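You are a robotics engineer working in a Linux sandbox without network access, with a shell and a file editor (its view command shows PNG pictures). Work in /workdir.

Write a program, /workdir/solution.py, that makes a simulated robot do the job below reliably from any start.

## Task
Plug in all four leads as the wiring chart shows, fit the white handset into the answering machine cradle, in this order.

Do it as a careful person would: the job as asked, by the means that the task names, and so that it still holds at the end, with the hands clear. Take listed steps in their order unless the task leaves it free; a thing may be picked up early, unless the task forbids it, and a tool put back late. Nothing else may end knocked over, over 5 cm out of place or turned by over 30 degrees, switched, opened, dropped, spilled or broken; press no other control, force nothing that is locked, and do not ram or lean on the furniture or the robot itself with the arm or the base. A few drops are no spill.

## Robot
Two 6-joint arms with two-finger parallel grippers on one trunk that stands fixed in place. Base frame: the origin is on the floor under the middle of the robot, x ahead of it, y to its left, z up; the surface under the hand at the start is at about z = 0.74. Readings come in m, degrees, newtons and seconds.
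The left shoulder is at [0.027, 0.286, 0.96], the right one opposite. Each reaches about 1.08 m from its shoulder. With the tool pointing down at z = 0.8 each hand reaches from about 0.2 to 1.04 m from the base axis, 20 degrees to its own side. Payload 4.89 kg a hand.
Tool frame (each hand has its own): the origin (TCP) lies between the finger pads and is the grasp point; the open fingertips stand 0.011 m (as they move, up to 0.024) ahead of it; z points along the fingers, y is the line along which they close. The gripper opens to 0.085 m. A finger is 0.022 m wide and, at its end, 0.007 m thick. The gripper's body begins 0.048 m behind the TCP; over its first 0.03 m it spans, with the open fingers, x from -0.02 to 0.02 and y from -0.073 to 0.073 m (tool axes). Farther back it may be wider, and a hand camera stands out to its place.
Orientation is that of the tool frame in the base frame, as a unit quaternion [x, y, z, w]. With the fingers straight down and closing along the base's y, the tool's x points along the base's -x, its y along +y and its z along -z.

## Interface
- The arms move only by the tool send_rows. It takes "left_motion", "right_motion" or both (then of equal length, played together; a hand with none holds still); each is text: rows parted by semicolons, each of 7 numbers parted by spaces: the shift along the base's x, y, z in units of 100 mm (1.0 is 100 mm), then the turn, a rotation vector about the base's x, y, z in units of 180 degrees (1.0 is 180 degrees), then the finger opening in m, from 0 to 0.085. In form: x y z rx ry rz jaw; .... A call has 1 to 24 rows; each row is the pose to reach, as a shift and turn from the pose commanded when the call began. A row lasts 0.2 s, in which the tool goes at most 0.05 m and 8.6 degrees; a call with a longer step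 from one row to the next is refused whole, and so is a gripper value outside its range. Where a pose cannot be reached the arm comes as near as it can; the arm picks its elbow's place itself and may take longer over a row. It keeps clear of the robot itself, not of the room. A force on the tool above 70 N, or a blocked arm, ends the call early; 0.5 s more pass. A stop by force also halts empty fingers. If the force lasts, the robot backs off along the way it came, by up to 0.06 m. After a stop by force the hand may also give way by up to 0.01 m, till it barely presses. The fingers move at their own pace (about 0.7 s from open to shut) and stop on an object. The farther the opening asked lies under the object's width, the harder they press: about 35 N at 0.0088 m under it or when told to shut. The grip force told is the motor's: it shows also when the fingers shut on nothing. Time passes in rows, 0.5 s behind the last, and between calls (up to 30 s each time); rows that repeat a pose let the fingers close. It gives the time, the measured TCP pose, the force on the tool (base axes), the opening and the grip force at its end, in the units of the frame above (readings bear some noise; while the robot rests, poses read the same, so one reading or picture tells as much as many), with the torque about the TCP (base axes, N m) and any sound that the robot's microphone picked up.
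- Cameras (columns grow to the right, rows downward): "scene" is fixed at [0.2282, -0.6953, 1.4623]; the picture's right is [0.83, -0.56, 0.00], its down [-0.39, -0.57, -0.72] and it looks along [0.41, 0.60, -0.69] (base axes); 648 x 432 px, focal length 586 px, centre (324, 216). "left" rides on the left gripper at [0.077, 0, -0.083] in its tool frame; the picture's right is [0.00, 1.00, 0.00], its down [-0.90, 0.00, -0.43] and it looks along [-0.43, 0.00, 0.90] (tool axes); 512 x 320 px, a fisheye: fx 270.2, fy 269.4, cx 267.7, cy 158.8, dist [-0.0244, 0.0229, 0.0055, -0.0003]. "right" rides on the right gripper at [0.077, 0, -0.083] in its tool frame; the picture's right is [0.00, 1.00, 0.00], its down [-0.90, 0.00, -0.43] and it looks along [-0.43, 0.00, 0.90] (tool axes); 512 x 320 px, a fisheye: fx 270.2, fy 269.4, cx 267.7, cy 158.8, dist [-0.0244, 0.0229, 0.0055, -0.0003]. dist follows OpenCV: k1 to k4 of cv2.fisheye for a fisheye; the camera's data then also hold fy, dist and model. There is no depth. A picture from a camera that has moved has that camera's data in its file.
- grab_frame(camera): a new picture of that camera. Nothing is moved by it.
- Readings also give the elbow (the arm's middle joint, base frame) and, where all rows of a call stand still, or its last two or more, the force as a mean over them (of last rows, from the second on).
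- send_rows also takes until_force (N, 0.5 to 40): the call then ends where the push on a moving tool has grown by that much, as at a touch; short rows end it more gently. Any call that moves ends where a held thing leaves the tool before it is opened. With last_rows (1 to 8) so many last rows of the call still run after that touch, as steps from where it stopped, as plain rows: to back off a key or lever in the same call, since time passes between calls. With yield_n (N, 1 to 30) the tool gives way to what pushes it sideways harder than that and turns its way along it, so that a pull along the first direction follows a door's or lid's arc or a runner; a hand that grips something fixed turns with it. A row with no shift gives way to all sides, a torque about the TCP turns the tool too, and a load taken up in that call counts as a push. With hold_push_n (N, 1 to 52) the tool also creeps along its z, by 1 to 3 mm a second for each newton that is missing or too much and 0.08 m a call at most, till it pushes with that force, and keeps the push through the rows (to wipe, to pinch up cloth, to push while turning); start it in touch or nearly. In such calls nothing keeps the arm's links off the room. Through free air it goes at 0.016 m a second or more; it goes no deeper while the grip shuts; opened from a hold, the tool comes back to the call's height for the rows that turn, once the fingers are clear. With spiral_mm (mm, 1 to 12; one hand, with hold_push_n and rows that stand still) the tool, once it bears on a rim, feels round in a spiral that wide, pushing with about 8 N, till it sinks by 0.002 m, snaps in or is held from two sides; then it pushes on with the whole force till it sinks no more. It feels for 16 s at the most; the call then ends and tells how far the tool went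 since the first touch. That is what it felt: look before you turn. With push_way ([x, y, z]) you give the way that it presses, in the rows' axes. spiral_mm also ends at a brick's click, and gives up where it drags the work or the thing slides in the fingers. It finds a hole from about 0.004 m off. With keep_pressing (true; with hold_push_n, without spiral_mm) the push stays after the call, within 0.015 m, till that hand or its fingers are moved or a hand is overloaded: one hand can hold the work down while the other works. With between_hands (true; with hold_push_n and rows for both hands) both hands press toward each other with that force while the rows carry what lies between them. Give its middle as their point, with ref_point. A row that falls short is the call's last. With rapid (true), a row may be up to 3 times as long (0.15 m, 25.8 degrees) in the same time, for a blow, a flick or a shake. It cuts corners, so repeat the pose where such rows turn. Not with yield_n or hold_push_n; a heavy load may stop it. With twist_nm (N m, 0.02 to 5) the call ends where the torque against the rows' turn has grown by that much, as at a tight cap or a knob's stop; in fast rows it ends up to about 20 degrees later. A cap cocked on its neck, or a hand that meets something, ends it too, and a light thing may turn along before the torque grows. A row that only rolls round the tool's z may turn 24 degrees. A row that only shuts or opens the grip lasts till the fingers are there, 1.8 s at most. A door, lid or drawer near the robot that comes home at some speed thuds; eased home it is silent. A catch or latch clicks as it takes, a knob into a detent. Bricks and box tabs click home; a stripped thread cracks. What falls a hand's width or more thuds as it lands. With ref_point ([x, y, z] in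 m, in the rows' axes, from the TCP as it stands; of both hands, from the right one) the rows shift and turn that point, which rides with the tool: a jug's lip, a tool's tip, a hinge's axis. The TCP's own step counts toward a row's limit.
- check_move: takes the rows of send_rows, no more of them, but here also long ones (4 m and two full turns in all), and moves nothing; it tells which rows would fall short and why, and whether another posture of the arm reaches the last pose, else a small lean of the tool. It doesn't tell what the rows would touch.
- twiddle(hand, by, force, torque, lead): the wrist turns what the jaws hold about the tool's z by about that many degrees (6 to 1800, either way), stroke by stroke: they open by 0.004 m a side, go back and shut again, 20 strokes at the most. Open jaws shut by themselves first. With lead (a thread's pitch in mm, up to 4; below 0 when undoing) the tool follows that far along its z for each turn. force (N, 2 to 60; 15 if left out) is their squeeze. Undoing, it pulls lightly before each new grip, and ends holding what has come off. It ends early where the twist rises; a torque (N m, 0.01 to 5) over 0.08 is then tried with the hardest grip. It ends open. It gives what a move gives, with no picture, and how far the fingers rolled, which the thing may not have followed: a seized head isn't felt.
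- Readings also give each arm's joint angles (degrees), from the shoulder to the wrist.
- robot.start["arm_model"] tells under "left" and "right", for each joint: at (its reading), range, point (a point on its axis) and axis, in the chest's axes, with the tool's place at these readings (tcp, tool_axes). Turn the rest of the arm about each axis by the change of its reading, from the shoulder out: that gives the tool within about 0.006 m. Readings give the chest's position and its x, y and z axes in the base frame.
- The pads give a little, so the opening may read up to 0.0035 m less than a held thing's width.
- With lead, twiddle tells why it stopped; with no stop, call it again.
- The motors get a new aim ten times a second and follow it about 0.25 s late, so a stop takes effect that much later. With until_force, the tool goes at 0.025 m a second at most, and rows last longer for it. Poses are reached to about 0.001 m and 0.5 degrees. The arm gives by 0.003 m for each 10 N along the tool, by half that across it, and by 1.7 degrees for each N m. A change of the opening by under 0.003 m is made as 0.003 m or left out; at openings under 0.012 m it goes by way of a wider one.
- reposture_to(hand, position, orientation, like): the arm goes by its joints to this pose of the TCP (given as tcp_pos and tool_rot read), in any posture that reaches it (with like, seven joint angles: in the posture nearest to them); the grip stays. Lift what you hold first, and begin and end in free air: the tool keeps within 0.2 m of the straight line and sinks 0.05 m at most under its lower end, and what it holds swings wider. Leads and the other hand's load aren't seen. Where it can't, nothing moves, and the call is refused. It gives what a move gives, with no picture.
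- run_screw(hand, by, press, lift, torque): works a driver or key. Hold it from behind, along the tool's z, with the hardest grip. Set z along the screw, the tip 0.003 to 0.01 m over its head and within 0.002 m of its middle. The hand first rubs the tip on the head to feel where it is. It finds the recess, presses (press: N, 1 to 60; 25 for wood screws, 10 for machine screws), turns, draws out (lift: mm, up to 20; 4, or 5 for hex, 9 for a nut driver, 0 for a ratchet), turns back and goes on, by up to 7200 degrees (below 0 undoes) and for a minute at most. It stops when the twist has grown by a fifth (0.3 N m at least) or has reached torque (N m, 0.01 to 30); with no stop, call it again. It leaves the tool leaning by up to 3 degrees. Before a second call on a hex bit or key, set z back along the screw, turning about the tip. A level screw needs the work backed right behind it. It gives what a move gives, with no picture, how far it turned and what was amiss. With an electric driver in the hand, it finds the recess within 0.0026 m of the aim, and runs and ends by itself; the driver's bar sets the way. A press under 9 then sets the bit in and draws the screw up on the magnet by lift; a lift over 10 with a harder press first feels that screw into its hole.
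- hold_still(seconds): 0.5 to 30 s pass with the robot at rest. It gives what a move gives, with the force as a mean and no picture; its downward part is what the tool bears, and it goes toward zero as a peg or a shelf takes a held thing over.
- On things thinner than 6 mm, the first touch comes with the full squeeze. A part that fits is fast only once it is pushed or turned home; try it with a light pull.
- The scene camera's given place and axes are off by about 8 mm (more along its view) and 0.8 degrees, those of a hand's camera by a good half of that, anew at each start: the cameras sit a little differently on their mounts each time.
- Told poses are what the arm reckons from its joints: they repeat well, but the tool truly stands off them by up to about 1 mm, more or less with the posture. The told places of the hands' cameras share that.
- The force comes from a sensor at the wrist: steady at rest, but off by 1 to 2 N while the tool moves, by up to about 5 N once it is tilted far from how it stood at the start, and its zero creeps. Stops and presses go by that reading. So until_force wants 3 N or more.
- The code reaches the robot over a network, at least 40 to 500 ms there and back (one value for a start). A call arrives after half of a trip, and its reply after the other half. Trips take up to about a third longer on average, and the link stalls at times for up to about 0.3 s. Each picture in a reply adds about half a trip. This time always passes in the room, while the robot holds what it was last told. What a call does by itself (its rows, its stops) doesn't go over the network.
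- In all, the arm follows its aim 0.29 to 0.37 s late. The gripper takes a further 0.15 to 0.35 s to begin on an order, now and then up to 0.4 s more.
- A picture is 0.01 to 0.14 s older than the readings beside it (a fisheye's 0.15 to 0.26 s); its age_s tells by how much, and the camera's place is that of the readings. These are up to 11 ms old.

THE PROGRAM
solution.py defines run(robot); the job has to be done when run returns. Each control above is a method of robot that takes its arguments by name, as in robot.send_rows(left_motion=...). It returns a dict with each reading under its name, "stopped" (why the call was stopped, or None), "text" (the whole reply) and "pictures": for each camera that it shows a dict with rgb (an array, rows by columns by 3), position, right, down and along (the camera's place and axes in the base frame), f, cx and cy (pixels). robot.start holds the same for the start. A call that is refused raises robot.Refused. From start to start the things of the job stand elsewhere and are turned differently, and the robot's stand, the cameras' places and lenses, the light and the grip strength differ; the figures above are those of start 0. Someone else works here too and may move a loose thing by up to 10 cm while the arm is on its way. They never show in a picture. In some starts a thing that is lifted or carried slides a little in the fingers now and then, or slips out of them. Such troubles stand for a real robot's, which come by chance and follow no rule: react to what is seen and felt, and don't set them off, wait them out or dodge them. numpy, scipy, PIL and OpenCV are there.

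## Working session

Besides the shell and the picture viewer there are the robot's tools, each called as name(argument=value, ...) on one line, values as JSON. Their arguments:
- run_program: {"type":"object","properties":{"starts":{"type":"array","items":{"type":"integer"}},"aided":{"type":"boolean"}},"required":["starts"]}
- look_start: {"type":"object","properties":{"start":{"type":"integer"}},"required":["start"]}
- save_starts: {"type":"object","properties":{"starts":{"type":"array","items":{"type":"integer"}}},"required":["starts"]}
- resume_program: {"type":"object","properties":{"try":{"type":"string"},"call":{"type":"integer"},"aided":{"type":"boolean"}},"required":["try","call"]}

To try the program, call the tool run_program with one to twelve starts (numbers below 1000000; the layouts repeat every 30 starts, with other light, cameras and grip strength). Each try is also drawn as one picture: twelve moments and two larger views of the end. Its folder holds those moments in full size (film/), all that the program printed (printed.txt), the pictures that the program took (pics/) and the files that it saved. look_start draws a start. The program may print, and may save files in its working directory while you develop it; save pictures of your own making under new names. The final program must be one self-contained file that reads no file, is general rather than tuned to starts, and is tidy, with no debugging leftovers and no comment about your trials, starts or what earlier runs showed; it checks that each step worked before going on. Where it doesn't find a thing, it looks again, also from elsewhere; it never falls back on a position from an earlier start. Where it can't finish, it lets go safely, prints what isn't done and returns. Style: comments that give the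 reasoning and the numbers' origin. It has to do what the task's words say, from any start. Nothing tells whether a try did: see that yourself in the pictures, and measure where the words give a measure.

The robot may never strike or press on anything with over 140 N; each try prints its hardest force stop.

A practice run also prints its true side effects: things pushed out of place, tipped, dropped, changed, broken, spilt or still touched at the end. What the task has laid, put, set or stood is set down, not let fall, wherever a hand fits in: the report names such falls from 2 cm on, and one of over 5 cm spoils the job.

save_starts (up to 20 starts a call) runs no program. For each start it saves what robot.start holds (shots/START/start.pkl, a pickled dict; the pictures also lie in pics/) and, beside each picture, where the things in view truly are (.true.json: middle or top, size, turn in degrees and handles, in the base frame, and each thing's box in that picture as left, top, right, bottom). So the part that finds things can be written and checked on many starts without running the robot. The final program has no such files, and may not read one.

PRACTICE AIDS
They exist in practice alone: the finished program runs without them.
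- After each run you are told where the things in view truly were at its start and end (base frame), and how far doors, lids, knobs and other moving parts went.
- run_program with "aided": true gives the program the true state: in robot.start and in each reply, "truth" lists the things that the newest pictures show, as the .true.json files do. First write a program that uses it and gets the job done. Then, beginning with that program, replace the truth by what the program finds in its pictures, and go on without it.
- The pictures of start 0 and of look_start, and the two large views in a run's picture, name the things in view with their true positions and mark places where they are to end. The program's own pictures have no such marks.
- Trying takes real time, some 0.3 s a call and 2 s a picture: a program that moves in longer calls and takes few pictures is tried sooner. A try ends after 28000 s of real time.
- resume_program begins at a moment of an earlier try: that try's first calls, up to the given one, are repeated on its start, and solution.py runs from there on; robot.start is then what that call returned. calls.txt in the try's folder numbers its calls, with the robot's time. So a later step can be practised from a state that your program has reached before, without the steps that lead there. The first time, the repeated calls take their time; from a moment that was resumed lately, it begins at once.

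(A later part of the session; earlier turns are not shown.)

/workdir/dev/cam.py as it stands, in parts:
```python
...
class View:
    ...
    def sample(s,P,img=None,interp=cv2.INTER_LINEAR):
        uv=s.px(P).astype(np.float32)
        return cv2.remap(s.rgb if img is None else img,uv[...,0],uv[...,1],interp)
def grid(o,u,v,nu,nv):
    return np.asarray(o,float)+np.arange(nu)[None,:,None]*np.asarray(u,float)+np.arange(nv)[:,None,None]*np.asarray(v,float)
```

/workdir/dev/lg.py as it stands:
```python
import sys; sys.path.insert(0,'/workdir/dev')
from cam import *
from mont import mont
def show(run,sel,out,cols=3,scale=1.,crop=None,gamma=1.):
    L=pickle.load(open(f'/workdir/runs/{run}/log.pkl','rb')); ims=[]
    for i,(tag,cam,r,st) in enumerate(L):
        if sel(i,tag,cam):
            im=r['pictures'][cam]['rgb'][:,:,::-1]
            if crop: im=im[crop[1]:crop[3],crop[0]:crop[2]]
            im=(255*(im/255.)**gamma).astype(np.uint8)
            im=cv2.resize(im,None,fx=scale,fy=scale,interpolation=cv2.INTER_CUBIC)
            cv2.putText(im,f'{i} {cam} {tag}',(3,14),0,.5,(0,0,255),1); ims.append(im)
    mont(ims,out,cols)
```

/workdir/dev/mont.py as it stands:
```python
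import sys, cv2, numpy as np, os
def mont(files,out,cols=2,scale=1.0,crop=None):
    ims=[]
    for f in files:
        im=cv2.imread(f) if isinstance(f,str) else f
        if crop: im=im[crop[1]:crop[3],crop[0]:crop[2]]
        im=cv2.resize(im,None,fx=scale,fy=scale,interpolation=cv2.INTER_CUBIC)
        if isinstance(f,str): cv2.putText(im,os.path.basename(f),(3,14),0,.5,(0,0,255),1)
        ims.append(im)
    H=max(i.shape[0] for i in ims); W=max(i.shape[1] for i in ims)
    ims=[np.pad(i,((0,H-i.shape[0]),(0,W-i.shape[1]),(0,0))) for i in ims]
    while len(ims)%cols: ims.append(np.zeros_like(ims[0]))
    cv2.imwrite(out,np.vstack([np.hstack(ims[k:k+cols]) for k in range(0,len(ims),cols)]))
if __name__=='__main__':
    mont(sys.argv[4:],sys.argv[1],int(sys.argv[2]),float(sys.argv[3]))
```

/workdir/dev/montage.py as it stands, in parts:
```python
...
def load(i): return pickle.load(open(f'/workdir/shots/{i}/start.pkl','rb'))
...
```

```bash
cd /workdir; python3 -c "
import sys; sys.path.insert(0,'dev')
from lg import *
L=pickle.load(open('runs/007_start28/log.pkl','rb'))
print([(i,t) for i,(t,c,r,s) in enumerate(L) if t in('survey','top','end')])
show('007_start28',lambda i,t,c:t in ('survey','end'),'view/a.png',cols=3)
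"
```

```text
[(22, 'survey'), (23, 'top'), (30, 'survey'), (31, 'top'), (38, 'survey'), (39, 'top'), (43, 'survey'), (44, 'top'), (51, 'survey'), (52, 'top'), (59, 'survey'), (60, 'top'), (67, 'survey'), (68, 'top'), (75, 'survey'), (76, 'top'), (83, 'survey'), (84, 'top'), (91, 'end')]
```

View /workdir/view/a.png

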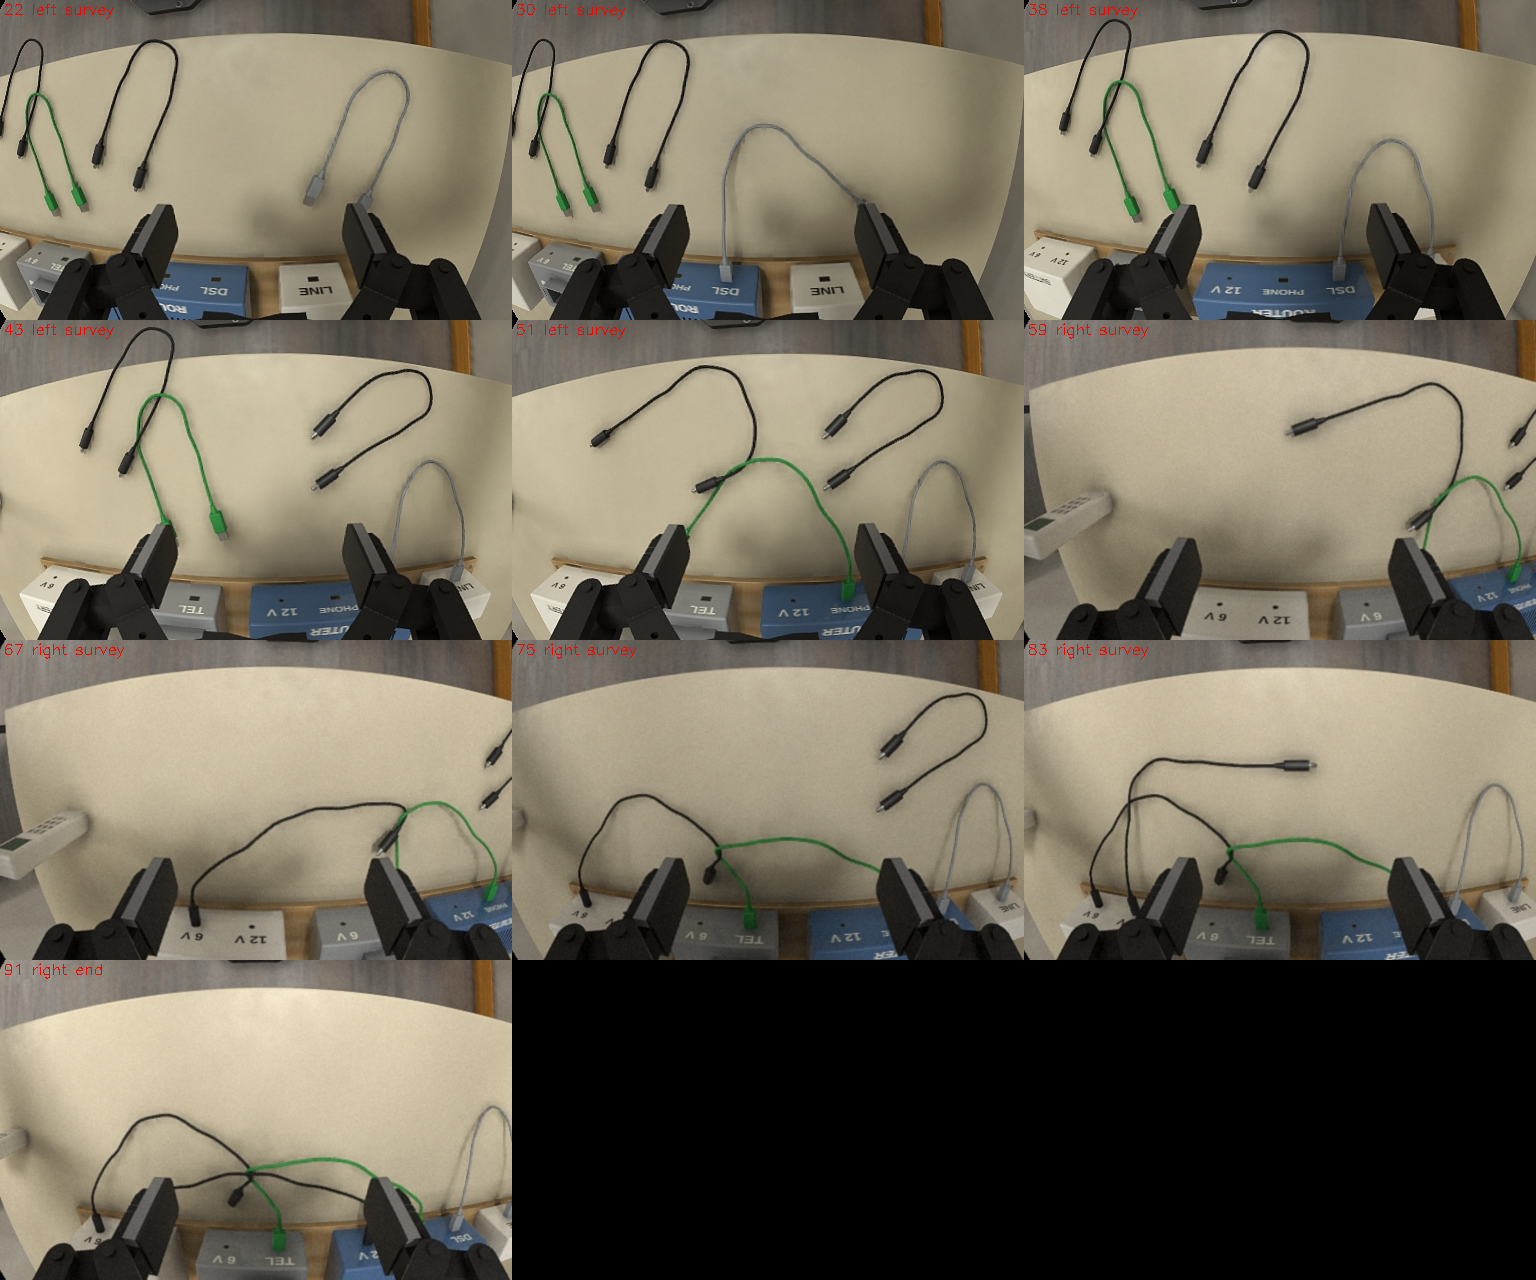

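```bash
cd /workdir; python3 -c "
import pickle,glob,numpy as np
for f in sorted(glob.glob('runs/00[67]*/log.pkl')):
    L=pickle.load(open(f,'rb')); out=[]; last=None
    for i,(tag,cam,r,st) in enumerate(L):
        H=[t for t in r['truth'] if 'handset' in t['name']]
        if not H: continue
        H=H[0]; c=np.array(H['centre']); k=(tuple(c),H['yaw'],H['tilt'])
        if last is None or np.abs(c-last).max()>.0015:
            p=np.array(st['right_tcp_pos'])
            out.append(f\"{i}:{tag.replace('handset ','')} {np.round((c-(p if 'held' in tag or 'over' in tag or 'grip' in tag else (0 if last is None else last)))*1000).astype(int).tolist()} {H['yaw']} {H['tilt']}\")
        last=c
    print(f[5:-8],' | '.join(out))
"
```

```text
006_start14 0:far [624, -262, 814] -51.0 0 | 6:held [0, 0, -61] -90.0 0 | 7:parked [0, 0, -15] -90.0 0 | 82:over [6, 0, -61] -90.0 0 | 83:in [0, 0, -12] -90.0 0
006_start24 0:far [701, -326, 814] 100.0 0 | 6:held [1, 1, -61] -90.0 0 | 7:parked [0, 0, -15] -90.0 0 | 85:over [3, 0, -60] -90.0 0 | 86:in [0, 0, -12] -90.0 0
006_start26 0:far [732, -413, 814] 60.0 0 | 6:held [-1, -1, -61] -90.0 0 | 7:parked [0, 0, -15] -90.0 0 | 77:over [5, -1, -71] -90.0 0 | 78:in [-1, -1, -12] -90.0 0
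006_start6 0:far [578, -470, 814] -164.0 0 | 6:held [1, 0, -60] -90.0 0 | 7:parked [-1, 0, -15] -90.0 0 | 84:over [6, 0, -62] -90.0 0 | 85:in [0, 0, -11] -90.0 0
007_start1 0:far [480, -350, 814] -22.0 0 | 6:held [0, -1, -61] -90.0 1 | 7:parked [0, 0, -15] -90.0 0 | 96:over [5, 0, -61] -90.0 0 | 97:in [1, 0, -30] -90.0 0
007_start13 0:far [698, -369, 814] -160.0 0 | 6:held [0, 0, -61] -90.0 0 | 7:parked [-1, 0, -15] -90.0 0 | 96:over [6, 0, -64] -90.0 0 | 97:in [0, 0, -26] -90.0 0
007_start19 0:far [781, -492, 814] 161.0 0 | 6:held [0, 0, -61] -90.0 0 | 7:parked [1, 0, -15] -90.0 0 | 96:over [5, 0, -61] -90.0 0 | 97:in [1, 0, -30] -90.0 0
007_start2 0:far [525, -386, 814] 89.0 0 | 6:held [2, -1, -61] -90.0 1 | 7:parked [0, 0, -15] -90.0 0 | 96:over [5, 0, -60] -90.0 0 | 97:in [0, 0, -31] -90.0 0
007_start21 0:far [831, -304, 814] -127.0 0 | 6:held [0, 0, -63] -90.0 0 | 7:parked [1, 0, -13] -90.0 0 | 96:over [5, 0, -61] -90.0 0 | 97:in [0, 0, -30] -90.0 0
007_start28 0:far [752, -192, 814] -112.0 0 | 6:held [0, 0, -61] -91.0 0 | 7:parked [1, 0, -15] -91.0 0 | 96:over [5, 0, -61] -90.0 0 | 97:in [0, 0, -30] -90.0 0
007_start3 0:far [591, -211, 814] -175.0 0 | 6:held [-1, 0, -61] -90.0 0 | 7:parked [0, 0, -15] -90.0 0 | 96:over [5, 0, -61] -90.0 0 | 97:in [0, 0, -30] -90.0 0
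007_start5 0:far [485, -268, 814] -155.0 0 | 6:held [-11, 1, -75] -92.0 8 | 7:parked [-10, 0, -1] -91.0 0 | 96:over [6, 0, -61] -90.0 0 | 97:in [-1, -1, -30] -90.0 0
```

```bash
cd /workdir; for d in runs/00[67]*; do echo $d; grep -E '^## (start|hs) ' $d/printed.txt | grep -v held | md5sum >/dev/null; a=$(grep -E '^## start' $d/printed.txt | cut -d' ' -f3-); b=$(grep -E '^## hs g' $d/printed.txt | cut -d' ' -f3-); if [ "$a" != "$b" ]; then echo " $a"; echo " $b"; fi; done; grep -n -A14 '## hs gre' runs/007_start5/printed.txt | cut -c1-200
```

```text
runs/006_start14
runs/006_start24
runs/006_start26
runs/006_start6
runs/007_start1
runs/007_start13
runs/007_start19
runs/007_start2
runs/007_start21
runs/007_start28
runs/007_start3
runs/007_start5
7:## hs gre(-0.148,0.372,0.746,-34,90) gre(-0.188,0.312,0.746,-34,90) gre(-0.070,0.067,0.746,-8,90) gre(-0.081,-0.004,0.746,-8,90) bla(-0.124,0.196,0.746,20,90) bla(-0.100,0.129,0.746,18,90) bla(-0.07
8-   14.2 right  err [-0.1  0.  -0.5] [0.2 0.2 0.1] F [-1.2, 0.3, 0.6] gap 0.0852 0.2 []
9-   15.7 right  err [-0.1 -0.1  0.5] [0.2 0.1 0.1] F [-0.6, 0.0, -0.3] gap 0.0852 0.1 []
10-   18.5 right  err [-0.1 -0.1  0.3] [0.2 0.2 0.1] F [-0.53, 0.12, 0.03] gap 0.048 37.6 []
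11-   22.1 right  err [ 0.  -0.   0.2] [ 0.1 -0.2  0.5] F [-1.2, 1.0, 2.9] gap 0.0488 37.5 []
12-## hs held gre(-0.148,0.372,0.746,-34,90) gre(-0.188,0.312,0.746,-34,90) gre(-0.070,0.067,0.746,-8,90) gre(-0.081,-0.004,0.746,-8,90) bla(-0.124,0.196,0.746,20,90) bla(-0.100,0.129,0.746,18,90) bla
13-   23.7 right  err [ 0.3 -0.1  0. ] [ 0.1 -0.1  0.5] F [-0.1, 1.2, 1.3] gap 0.0488 37.5 ["stopped in row 3 (right hand): FORCE; the commanded pose now lies on the row's line, as far along as t"]
14-   25.6 right  err [ 0.1 -0.1  0. ] [ 0.1  0.2 -0.1] F [-0.4, 0.52, 0.08] gap 0.0848 0.1 []
15-   26.9 right  err [ 0.  -0.1 -0.6] [ 0.1  0.2 -0.1] F [-0.3, 0.6, 0.0] gap 0.0848 0.1 []
16-## parked gre(-0.148,0.372,0.746,-34,90) gre(-0.188,0.312,0.746,-34,90) gre(-0.070,0.067,0.746,-8,90) gre(-0.081,-0.004,0.746,-8,90) bla(-0.124,0.196,0.746,20,90) bla(-0.100,0.129,0.746,18,90) bla(
17-   30.2 right  err [-0.1  0.   0. ] [-0.  -0.3  0. ] F [-0.21, 0.45, 1.61] gap 0.0848 0.1 []
18-   32.8 right  err [ 0.3 -0.2  0. ] [ 0.1 -0.   0.1] F [-0.11, 0.14, 0.96] gap 0.0848 0.0 []
19-   36.2 right  err [ 0.1 -0.3  0.1] [-0.1 -0.2 -0. ] F [0.43, 0.92, 1.18] gap 0.0848 0.1 []
20-   38.6 right  err [ 0.3 -0.3  0.3] [0.  0.2 0.1] F [0.49, 0.17, 1.85] gap 0.0848 0.2 []
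21-   41.1 right  err [ 0.  -0.2  0.1] [0.  0.1 0.1] F [-1.16, 0.71, -0.15] gap 0.0848 0.1 []
```

```bash
cd /workdir; ls shots/0 shots/0/pics; python3 -c "
import sys; sys.path.insert(0,'dev')
from mont import mont
import glob,cv2
ims=[]
for s in range(30):
    f=sorted(glob.glob(f'shots/{s}/pics/*left.png'))[0]; im=cv2.imread(f); im=cv2.resize(im,None,fx=.62,fy=.62,interpolation=cv2.INTER_AREA); cv2.putText(im,str(s),(3,14),0,.5,(0,0,255),1); ims.append(im)
mont(ims,'view/a.png',5)
"
```

```text
shots/0:
pics
start.pkl

shots/0/pics:
000_left.json
000_left.png
000_left.true.json
000_right.json
000_right.png
000_right.true.json
000_scene.json
000_scene.png
000_scene.true.json
```

View /workdir/view/a.png

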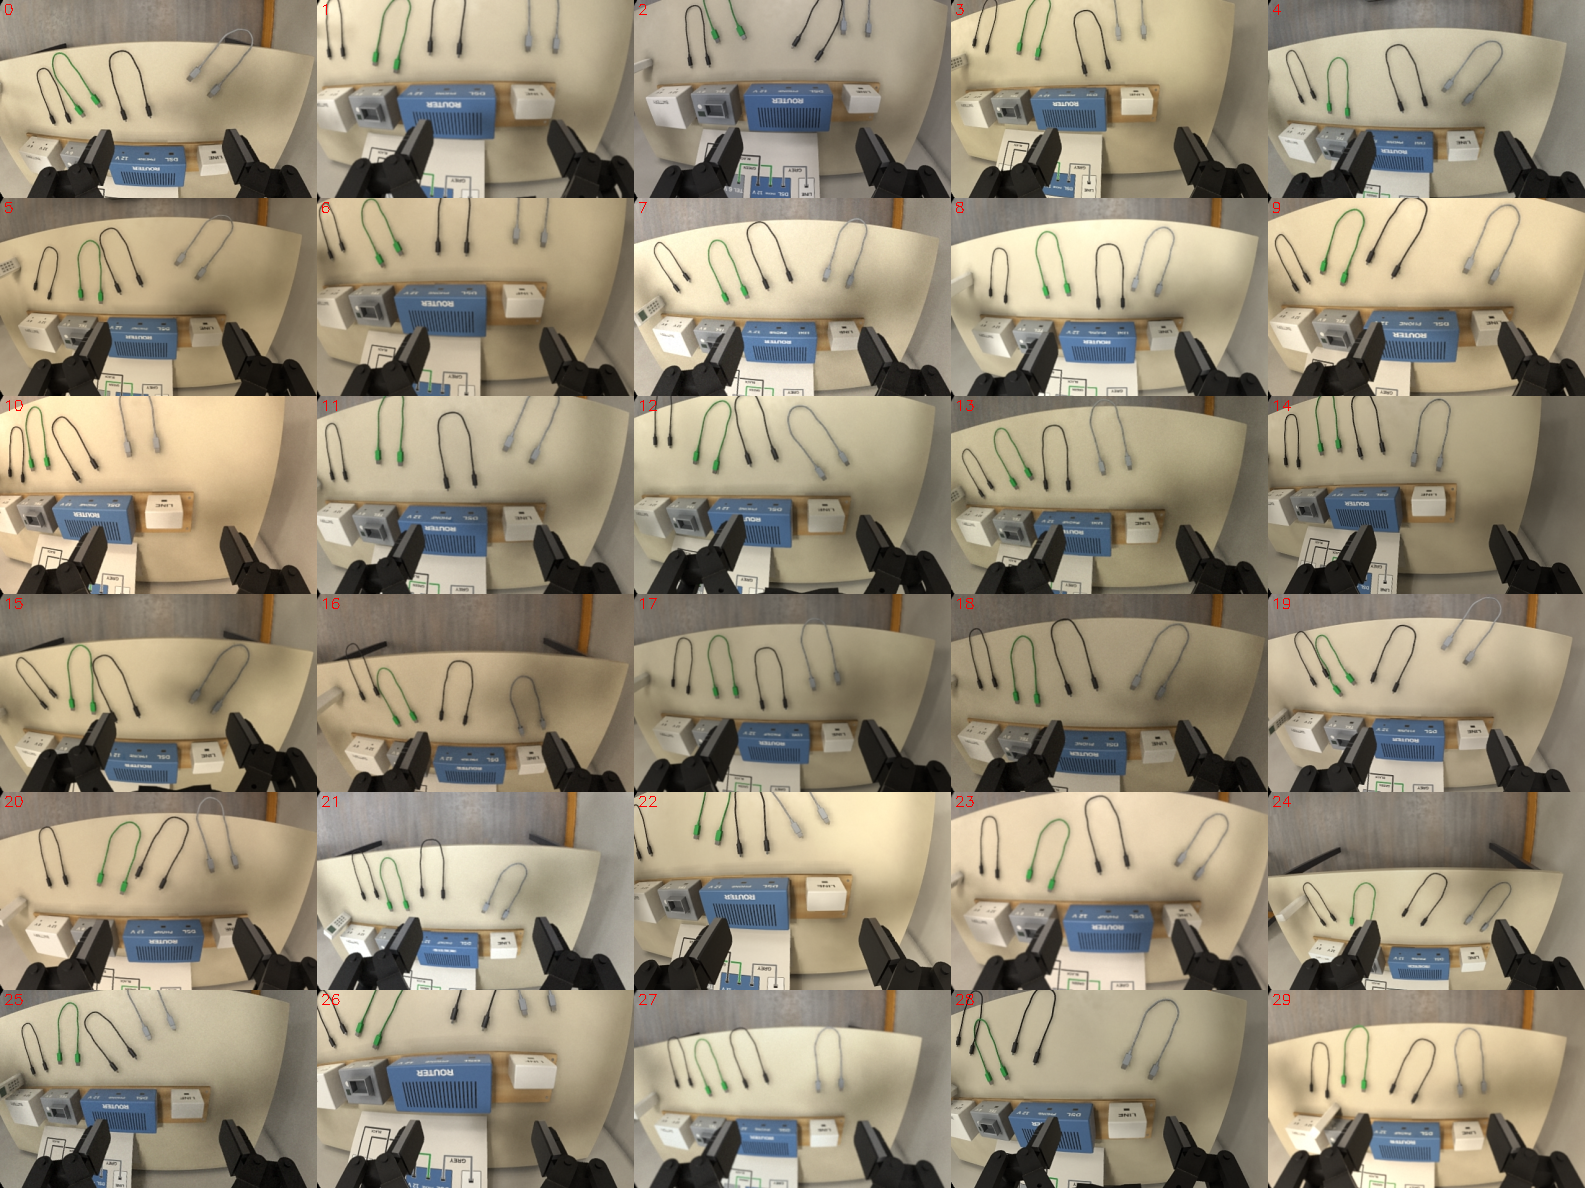

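```bash
cd /workdir; cat > dev/data.py <<'E'
import sys,pickle,glob; sys.path.insert(0,'/workdir/dev')
import numpy as np
def logs(pat='00[67]*'):
    for f in sorted(glob.glob(f'/workdir/runs/{pat}/log.pkl')):
        yield f.split('/')[-2],pickle.load(open(f,'rb'))
def plugs(T): return [t for t in T if 'plug' in t['name']]
def hd(t): return (t['yaw']+270)%360-180
E
python3 - <<'E'
import sys; sys.path.insert(0,'/workdir/dev')
from data import *; from cam import *; from mont import mont
ims=[]
for name,L in logs():
    row=[];seen=set()
    for i,(tag,cam,r,st) in enumerate(L):
        if tag not in('top','pre'): continue
        p=np.array(st[cam+'_tcp_pos']); t=min(plugs(r['truth']),key=lambda t:np.linalg.norm(np.array(t['centre'][:2])-p[:2]))
        key=(t['name'],tag)
        if key in seen: continue
        seen.add(key); v=View(r['pictures'][cam]); uv=v.px(np.array(t['centre'])).astype(int)
        row.append((key,cv2.resize(v.rgb[uv[1]-45:uv[1]+45,uv[0]-32:uv[0]+32,::-1],None,fx=2,fy=2,interpolation=cv2.INTER_CUBIC)))
    ims+=[x[1] for x in sorted(row,key=lambda x:x[0])]
mont(ims,'/workdir/view/a.png',12)
E
```

```text
(no output)
```

View /workdir/view/a.png

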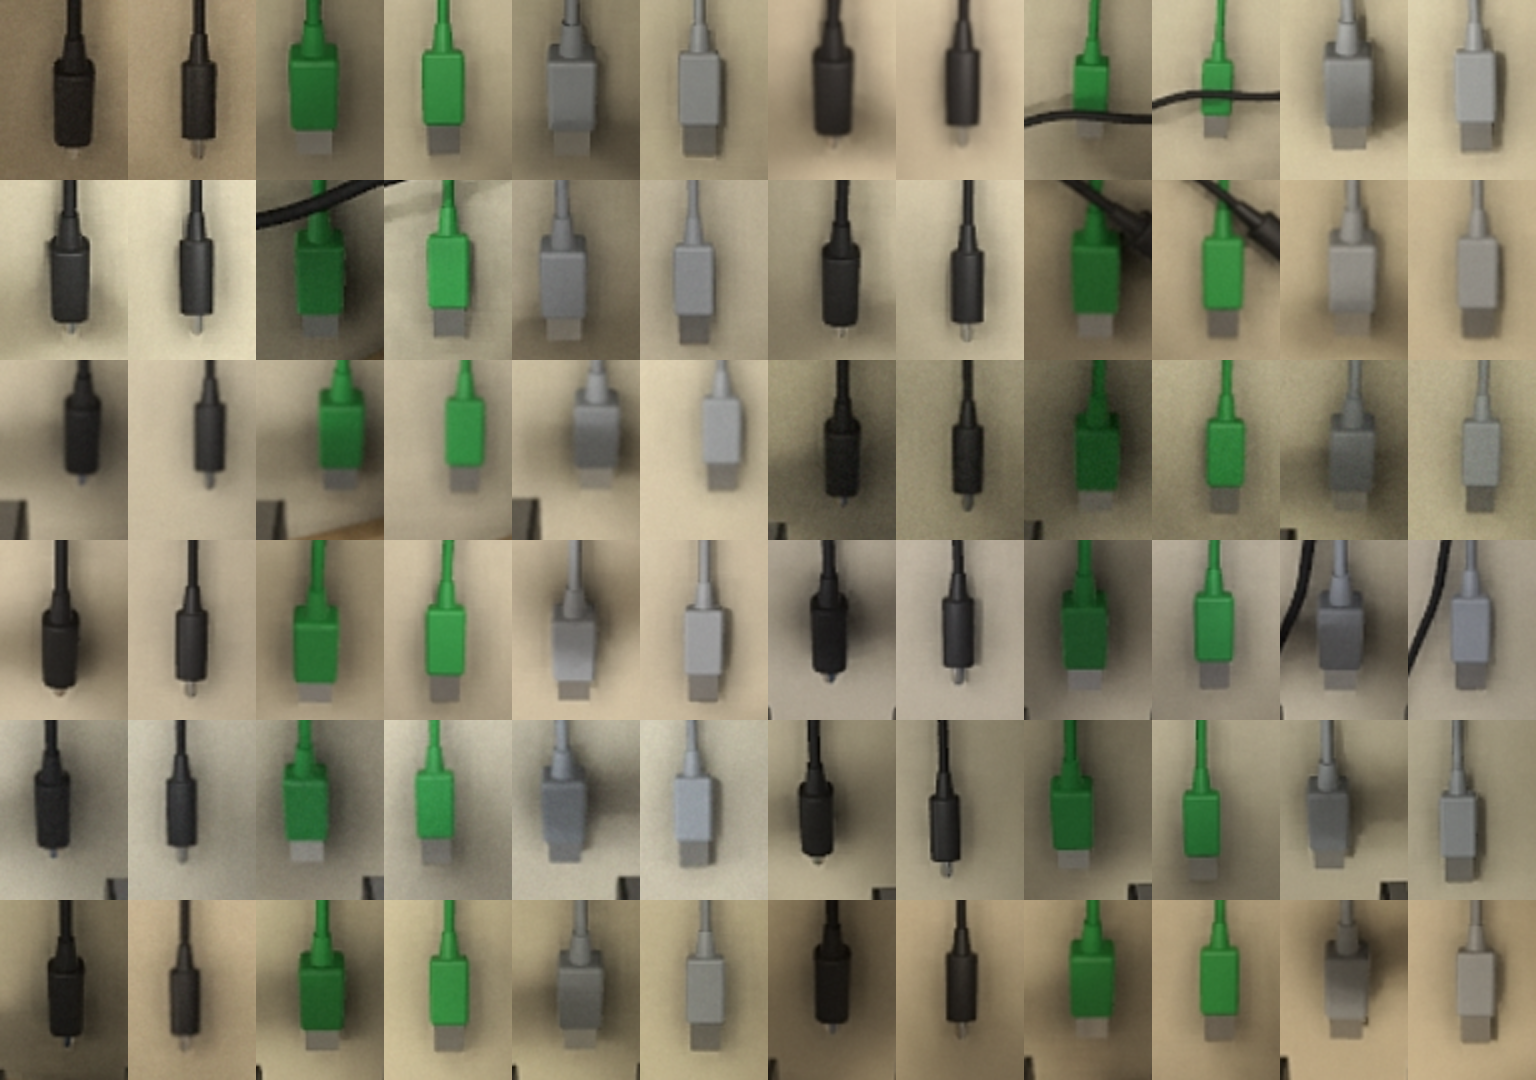

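```bash
cd /workdir; python3 - <<'E'
import sys; sys.path.insert(0,'/workdir/dev')
from data import *; from cam import *; from mont import mont
import collections
S=collections.defaultdict(list); ims=[]
for name,L in logs():
    n=0
    for i,(tag,cam,r,st) in enumerate(L):
        if tag not in('top','pre','survey'): continue
        v=View(r['pictures'][cam]); lg=lambda a:np.log(a.astype(np.float32)+8)
        d=cv2.GaussianBlur(lg(v.rgb),(0,0),.8)-lg(cv2.medianBlur(v.rgb,71))
        F=np.stack([d.mean(2),d[...,2]-d[...,0],d[...,1]-(d[...,0]+d[...,2])/2],-1)
        for t in plugs(r['truth']):
            if t['centre'][2]>.75: continue
            u,w=v.px(np.array(t['centre'])).astype(int)
            if 20<u<490 and 20<w<185: S[t['name'],tag].append(F[w-1:w+2,u-1:u+2].mean((0,1)))
        if tag=='survey':
            n+=1
            if n==1: ims.append(np.clip(F[:230,:,1]*400+128,0,255).astype(np.uint8)[...,None].repeat(3,2))
for k in sorted(S): print(k,len(S[k]),np.round(np.percentile(S[k],[0,3,50,97,100],axis=0).T,2).tolist())
mont(ims,'/workdir/view/a.png',3)
E
```

```text
('black plug', 'pre') 123 [[-1.65, -1.55, -1.02, -0.46, -0.32], [-0.03, 0.01, 0.13, 0.19, 0.2], [-0.23, -0.14, -0.04, 0.0, 0.0]]
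('black plug', 'survey') 146 [[-1.8, -1.52, -1.08, -0.48, -0.32], [-0.03, -0.01, 0.09, 0.17, 0.18], [-0.06, -0.05, -0.03, 0.02, 0.25]]
('black plug', 'top') 151 [[-1.73, -1.59, -1.01, -0.34, -0.2], [-0.02, -0.0, 0.14, 0.19, 0.21], [-0.08, -0.06, -0.04, 0.0, 0.04]]
('green plug', 'pre') 70 [[-1.18, -1.1, -0.55, -0.34, -0.27], [0.13, 0.18, 0.4, 0.47, 0.47], [0.04, 0.36, 0.68, 0.77, 0.8]]
('green plug', 'survey') 49 [[-1.3, -1.27, -0.73, -0.6, -0.58], [0.11, 0.15, 0.37, 0.44, 0.45], [0.54, 0.65, 0.71, 0.75, 0.76]]
('green plug', 'top') 81 [[-1.28, -1.16, -0.57, -0.41, -0.25], [0.1, 0.16, 0.38, 0.43, 0.45], [0.05, 0.39, 0.68, 0.76, 0.76]]
('grey plug', 'pre') 36 [[-0.4, -0.36, -0.12, 0.05, 0.06], [0.06, 0.13, 0.19, 0.23, 0.24], [-0.05, -0.05, -0.03, -0.01, -0.01]]
('grey plug', 'survey') 20 [[-0.21, -0.21, -0.15, -0.09, -0.08], [0.17, 0.19, 0.22, 0.24, 0.24], [-0.05, -0.05, -0.04, -0.04, -0.04]]
('grey plug', 'top') 36 [[-0.31, -0.23, -0.09, -0.04, -0.02], [0.06, 0.14, 0.2, 0.23, 0.24], [-0.05, -0.04, -0.03, -0.02, -0.0]]
```

View /workdir/view/a.png

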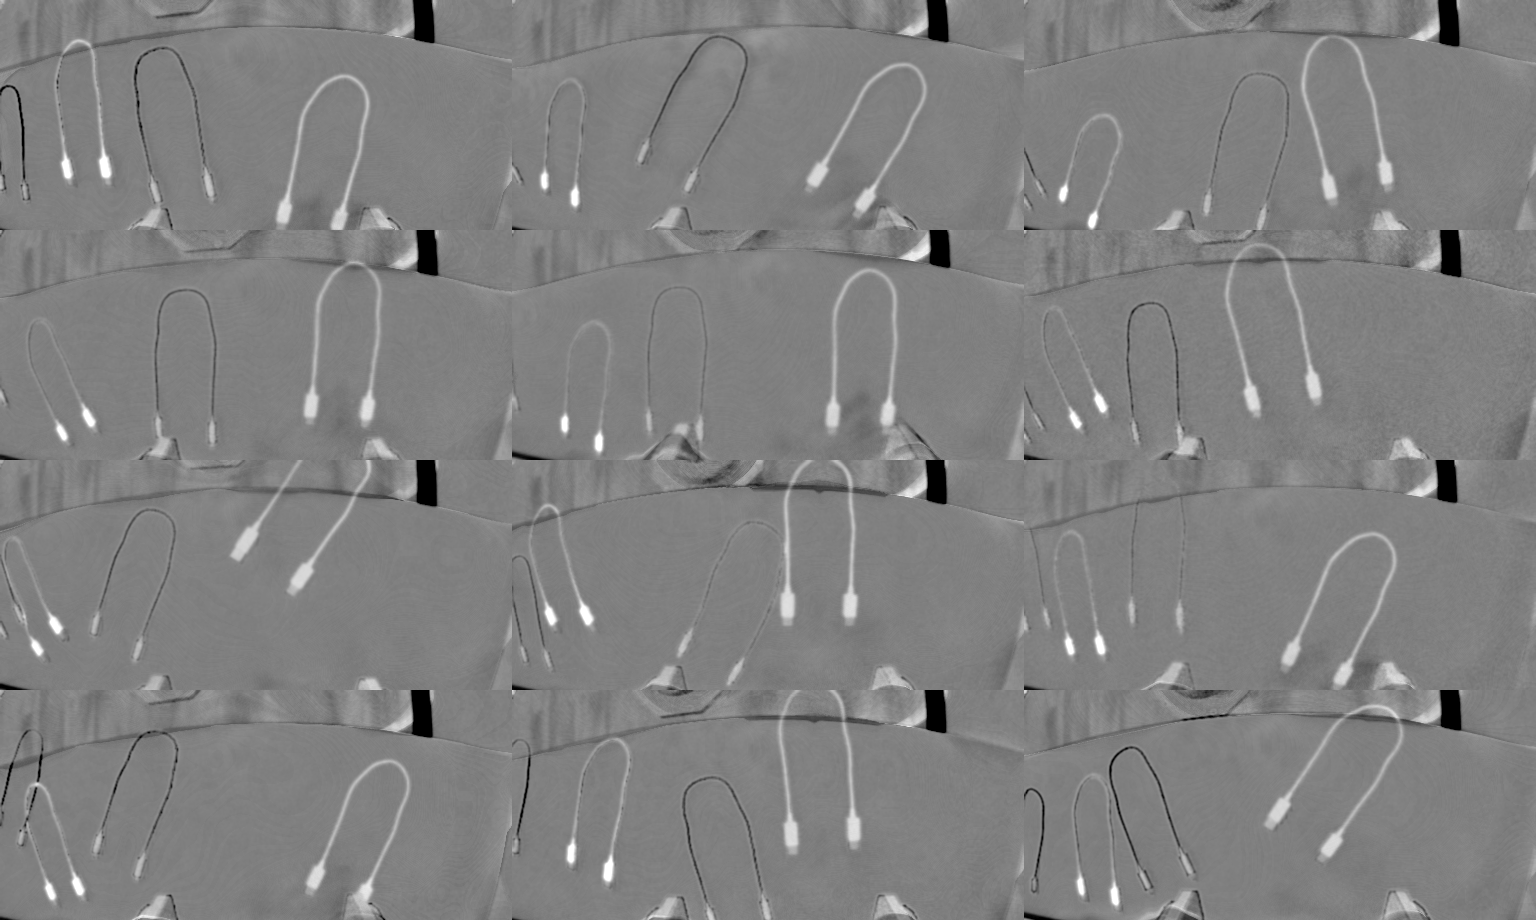

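```bash
cd /workdir; python3 - <<'E'
import sys; sys.path.insert(0,'/workdir/dev')
from data import *; from cam import *; from mont import mont
ims=[]
for name,L in logs('007*'):
    for i in (0,3,4):
        tag,cam,r,st=L[i]
        v=View(r['pictures'][cam]); lg=lambda a:np.log(a.astype(np.float32)+8)
        d=cv2.GaussianBlur(lg(v.rgb),(0,0),.8); b=d[...,2]-d[...,0]
        b-=np.median(b[60:200,150:400])
        ims+=[v.rgb[:240,130:390,::-1].copy(),np.clip(b[:240,130:390]*400+128,0,255).astype(np.uint8)[...,None].repeat(3,2)]
mont(ims[:36],'/workdir/view/a.png',6)
E
```

```text
(no output)
```

View /workdir/view/a.png

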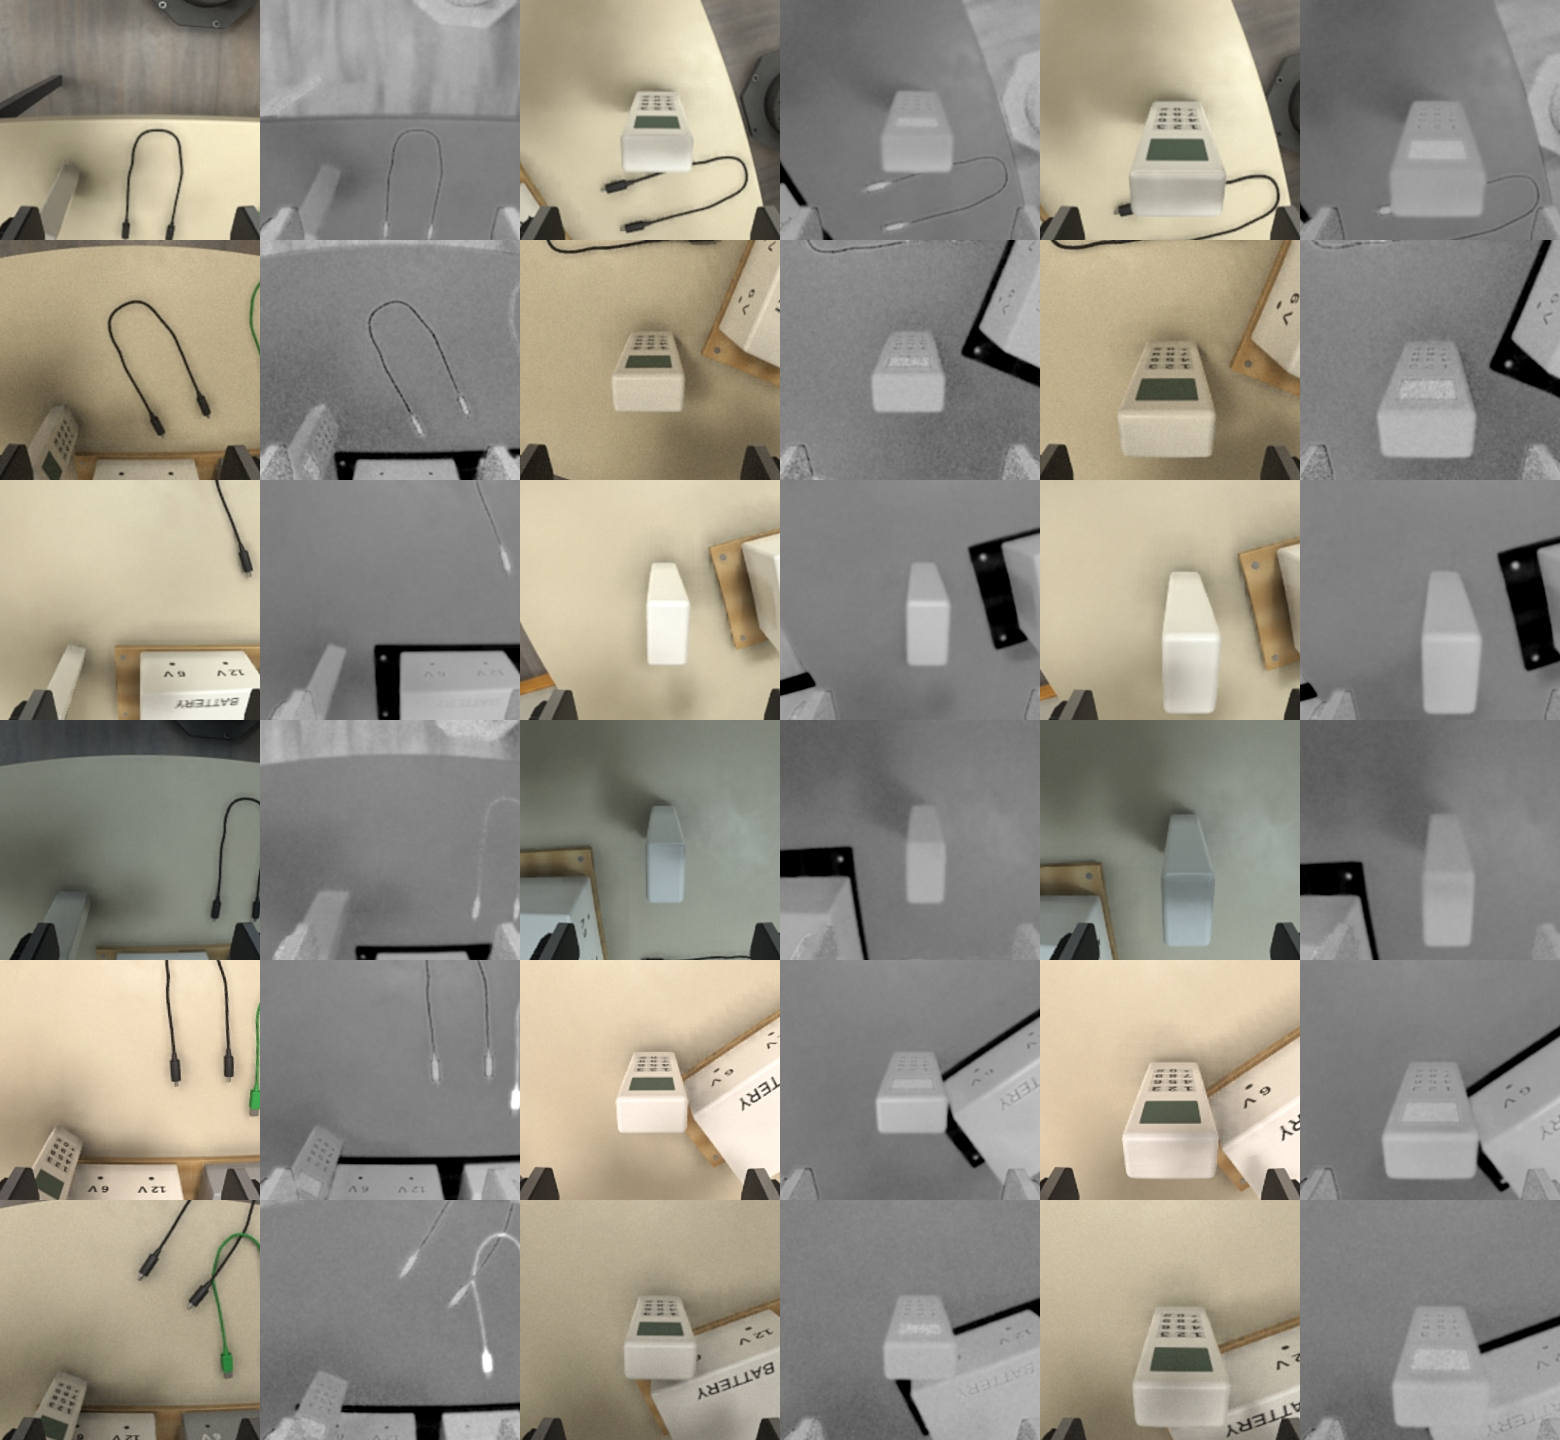

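```bash
cd /workdir; python3 - <<'E'
import sys; sys.path.insert(0,'/workdir/dev')
from data import *; from cam import *; from mont import mont
import json
acc=0;cnt=0;H=[];acc2=0;cnt2=0
for s in range(30):
    st=pickle.load(open(f'shots/{s}/start.pkl','rb')); T=json.load(open(f'shots/{s}/pics/000_scene.true.json'))
    T=T if isinstance(T,list) else T['things']
    cr=np.array([t for t in T if 'cradle' in t['name']][0]['top']); h=[t for t in T if 'handset' in t['name']][0]
    H.append((s,*np.round((np.array(h['centre'])-cr+[.039,0,0])[:2]*1000).astype(int).tolist()))
    for cam in ('left','right'):
        v=View(st['pictures'][cam]); G=grid([cr[0]-.039+.45,cr[1]+.85,.74],[0,-.001,0],[-.001,0,0],1550,850)
        uv=v.px(G); ok=(uv[...,0]>0)&(uv[...,0]<511)&(uv[...,1]>0)&(uv[...,1]<319)&~((uv[...,1]>195)&((abs(uv[...,0]-130)<90)|(abs(uv[...,0]-410)<90)))
        acc=acc+v.sample(G).astype(np.float32)*ok[...,None]; cnt=cnt+ok[...,None]
im=(acc/np.maximum(cnt,1)).astype(np.uint8)[...,::-1].copy()
for x in range(-400,451,100): cv2.line(im,(0,450-x),(12,450-x),(0,0,255)); cv2.putText(im,str(x),(14,454-x),0,.4,(0,0,255))
for y in range(-700,851,100): cv2.line(im,(850-y,838),(850-y,850),(0,0,255)); cv2.putText(im,str(y),(835-y,834),0,.4,(0,0,255))
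cv2.imwrite('view/a.png',im); print(H); print(T[0].keys(), [t['name'] for t in T])
E
```

```text
[(0, -208, -381), (1, -211, -300), (2, -95, -336), (3, -135, -267), (4, -215, -351), (5, -206, -288), (6, -148, -384), (7, -61, -287), (8, -163, -297), (9, -163, -363), (10, -85, -282), (11, -79, -329), (12, -143, -340), (13, -63, -319), (14, -137, -282), (15, -81, -409), (16, -193, -291), (17, -165, -329), (18, -163, -311), (19, 20, -371), (20, -55, -351), (21, -37, -289), (22, 28, -408), (23, -95, -359), (24, -202, -275), (25, -40, -252), (26, 41, -363), (27, -74, -319), (28, -45, -248), (29, -38, -64)]
dict_keys(['name', 'centre', 'corners', 'top_z', 'box']) ['grey lead', 'grey plug', 'grey plug', 'green lead', 'green plug', 'green plug', 'black lead', 'black plug', 'black plug', 'black lead', 'black plug', 'black plug', 'white handset', 'answering machine cradle']
```

View /workdir/view/a.png

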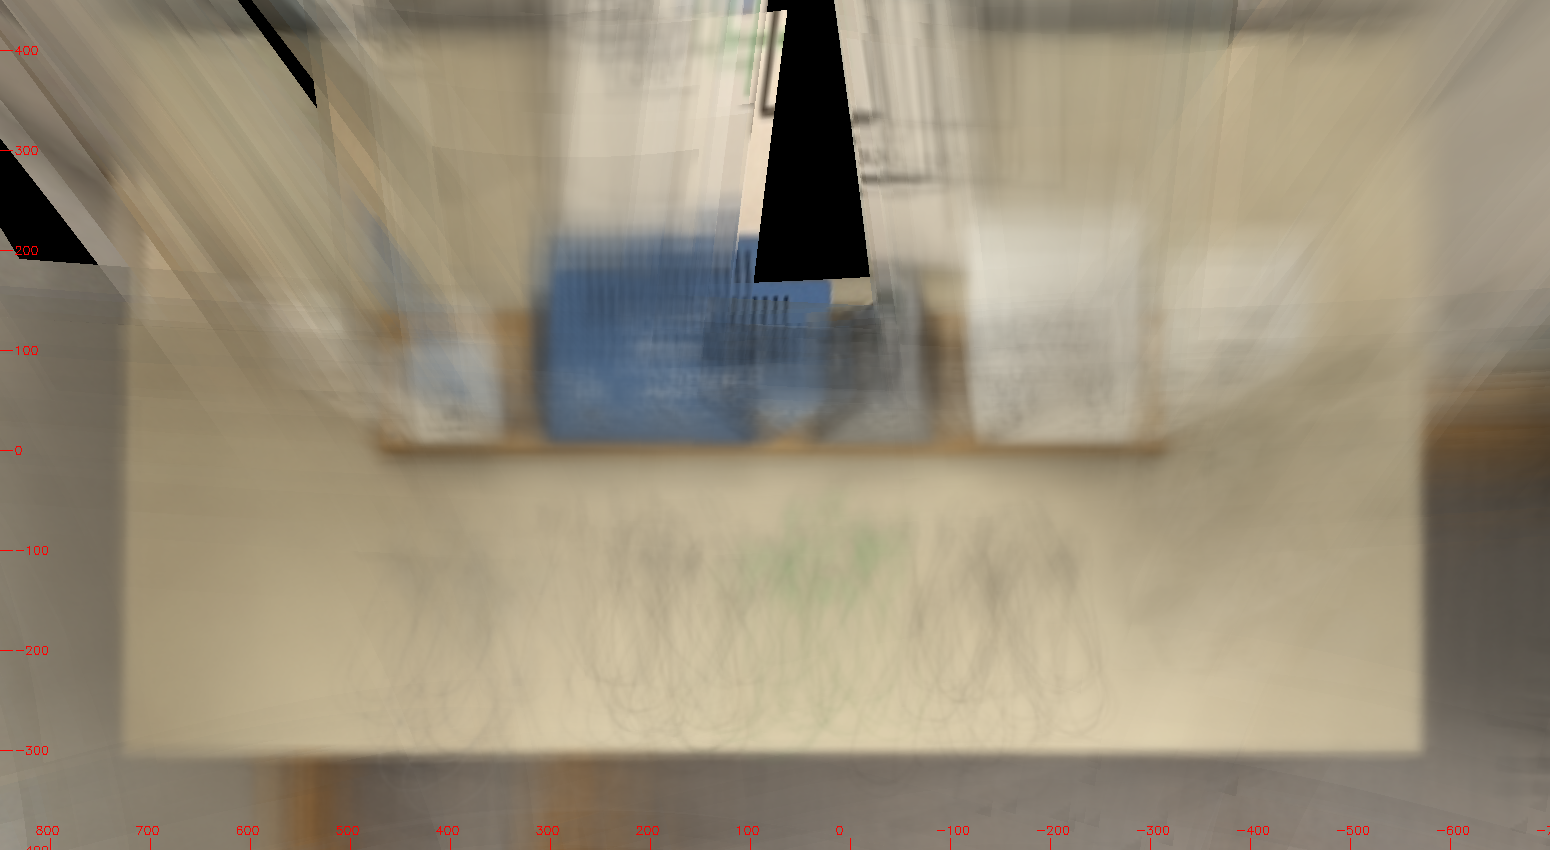

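```bash
cd /workdir; python3 - <<'E'
import sys; sys.path.insert(0,'/workdir/dev')
from data import *; from cam import *; from mont import mont
ims=[]
for name in ('007_start3','007_start21'):
    L=pickle.load(open(f'runs/{name}/log.pkl','rb'))
    idx=[[i for i,l in enumerate(L) if l[0]==t] for t in ('shut','top','gripped','held','near','home')]
    for sel in ([idx[0][1],idx[1][0],idx[2][0],idx[3][0],idx[4][0],idx[5][0]],[idx[0][0],idx[1][-2],idx[2][-2],idx[3][-2],idx[4][-2],idx[5][-2]]):
      for i in sel:
        tag,cam,r,st=L[i]; im=r['pictures'][cam]['rgb'][150:320,205:333,::-1]
        im=cv2.resize((255*(im/255.)**.6).astype(np.uint8),None,fx=2,fy=2,interpolation=cv2.INTER_CUBIC); cv2.putText(im,tag,(3,14),0,.5,(0,0,255),1); ims.append(im)
mont(ims,'/workdir/view/a.png',6)
E
```

```text
(no output)
```

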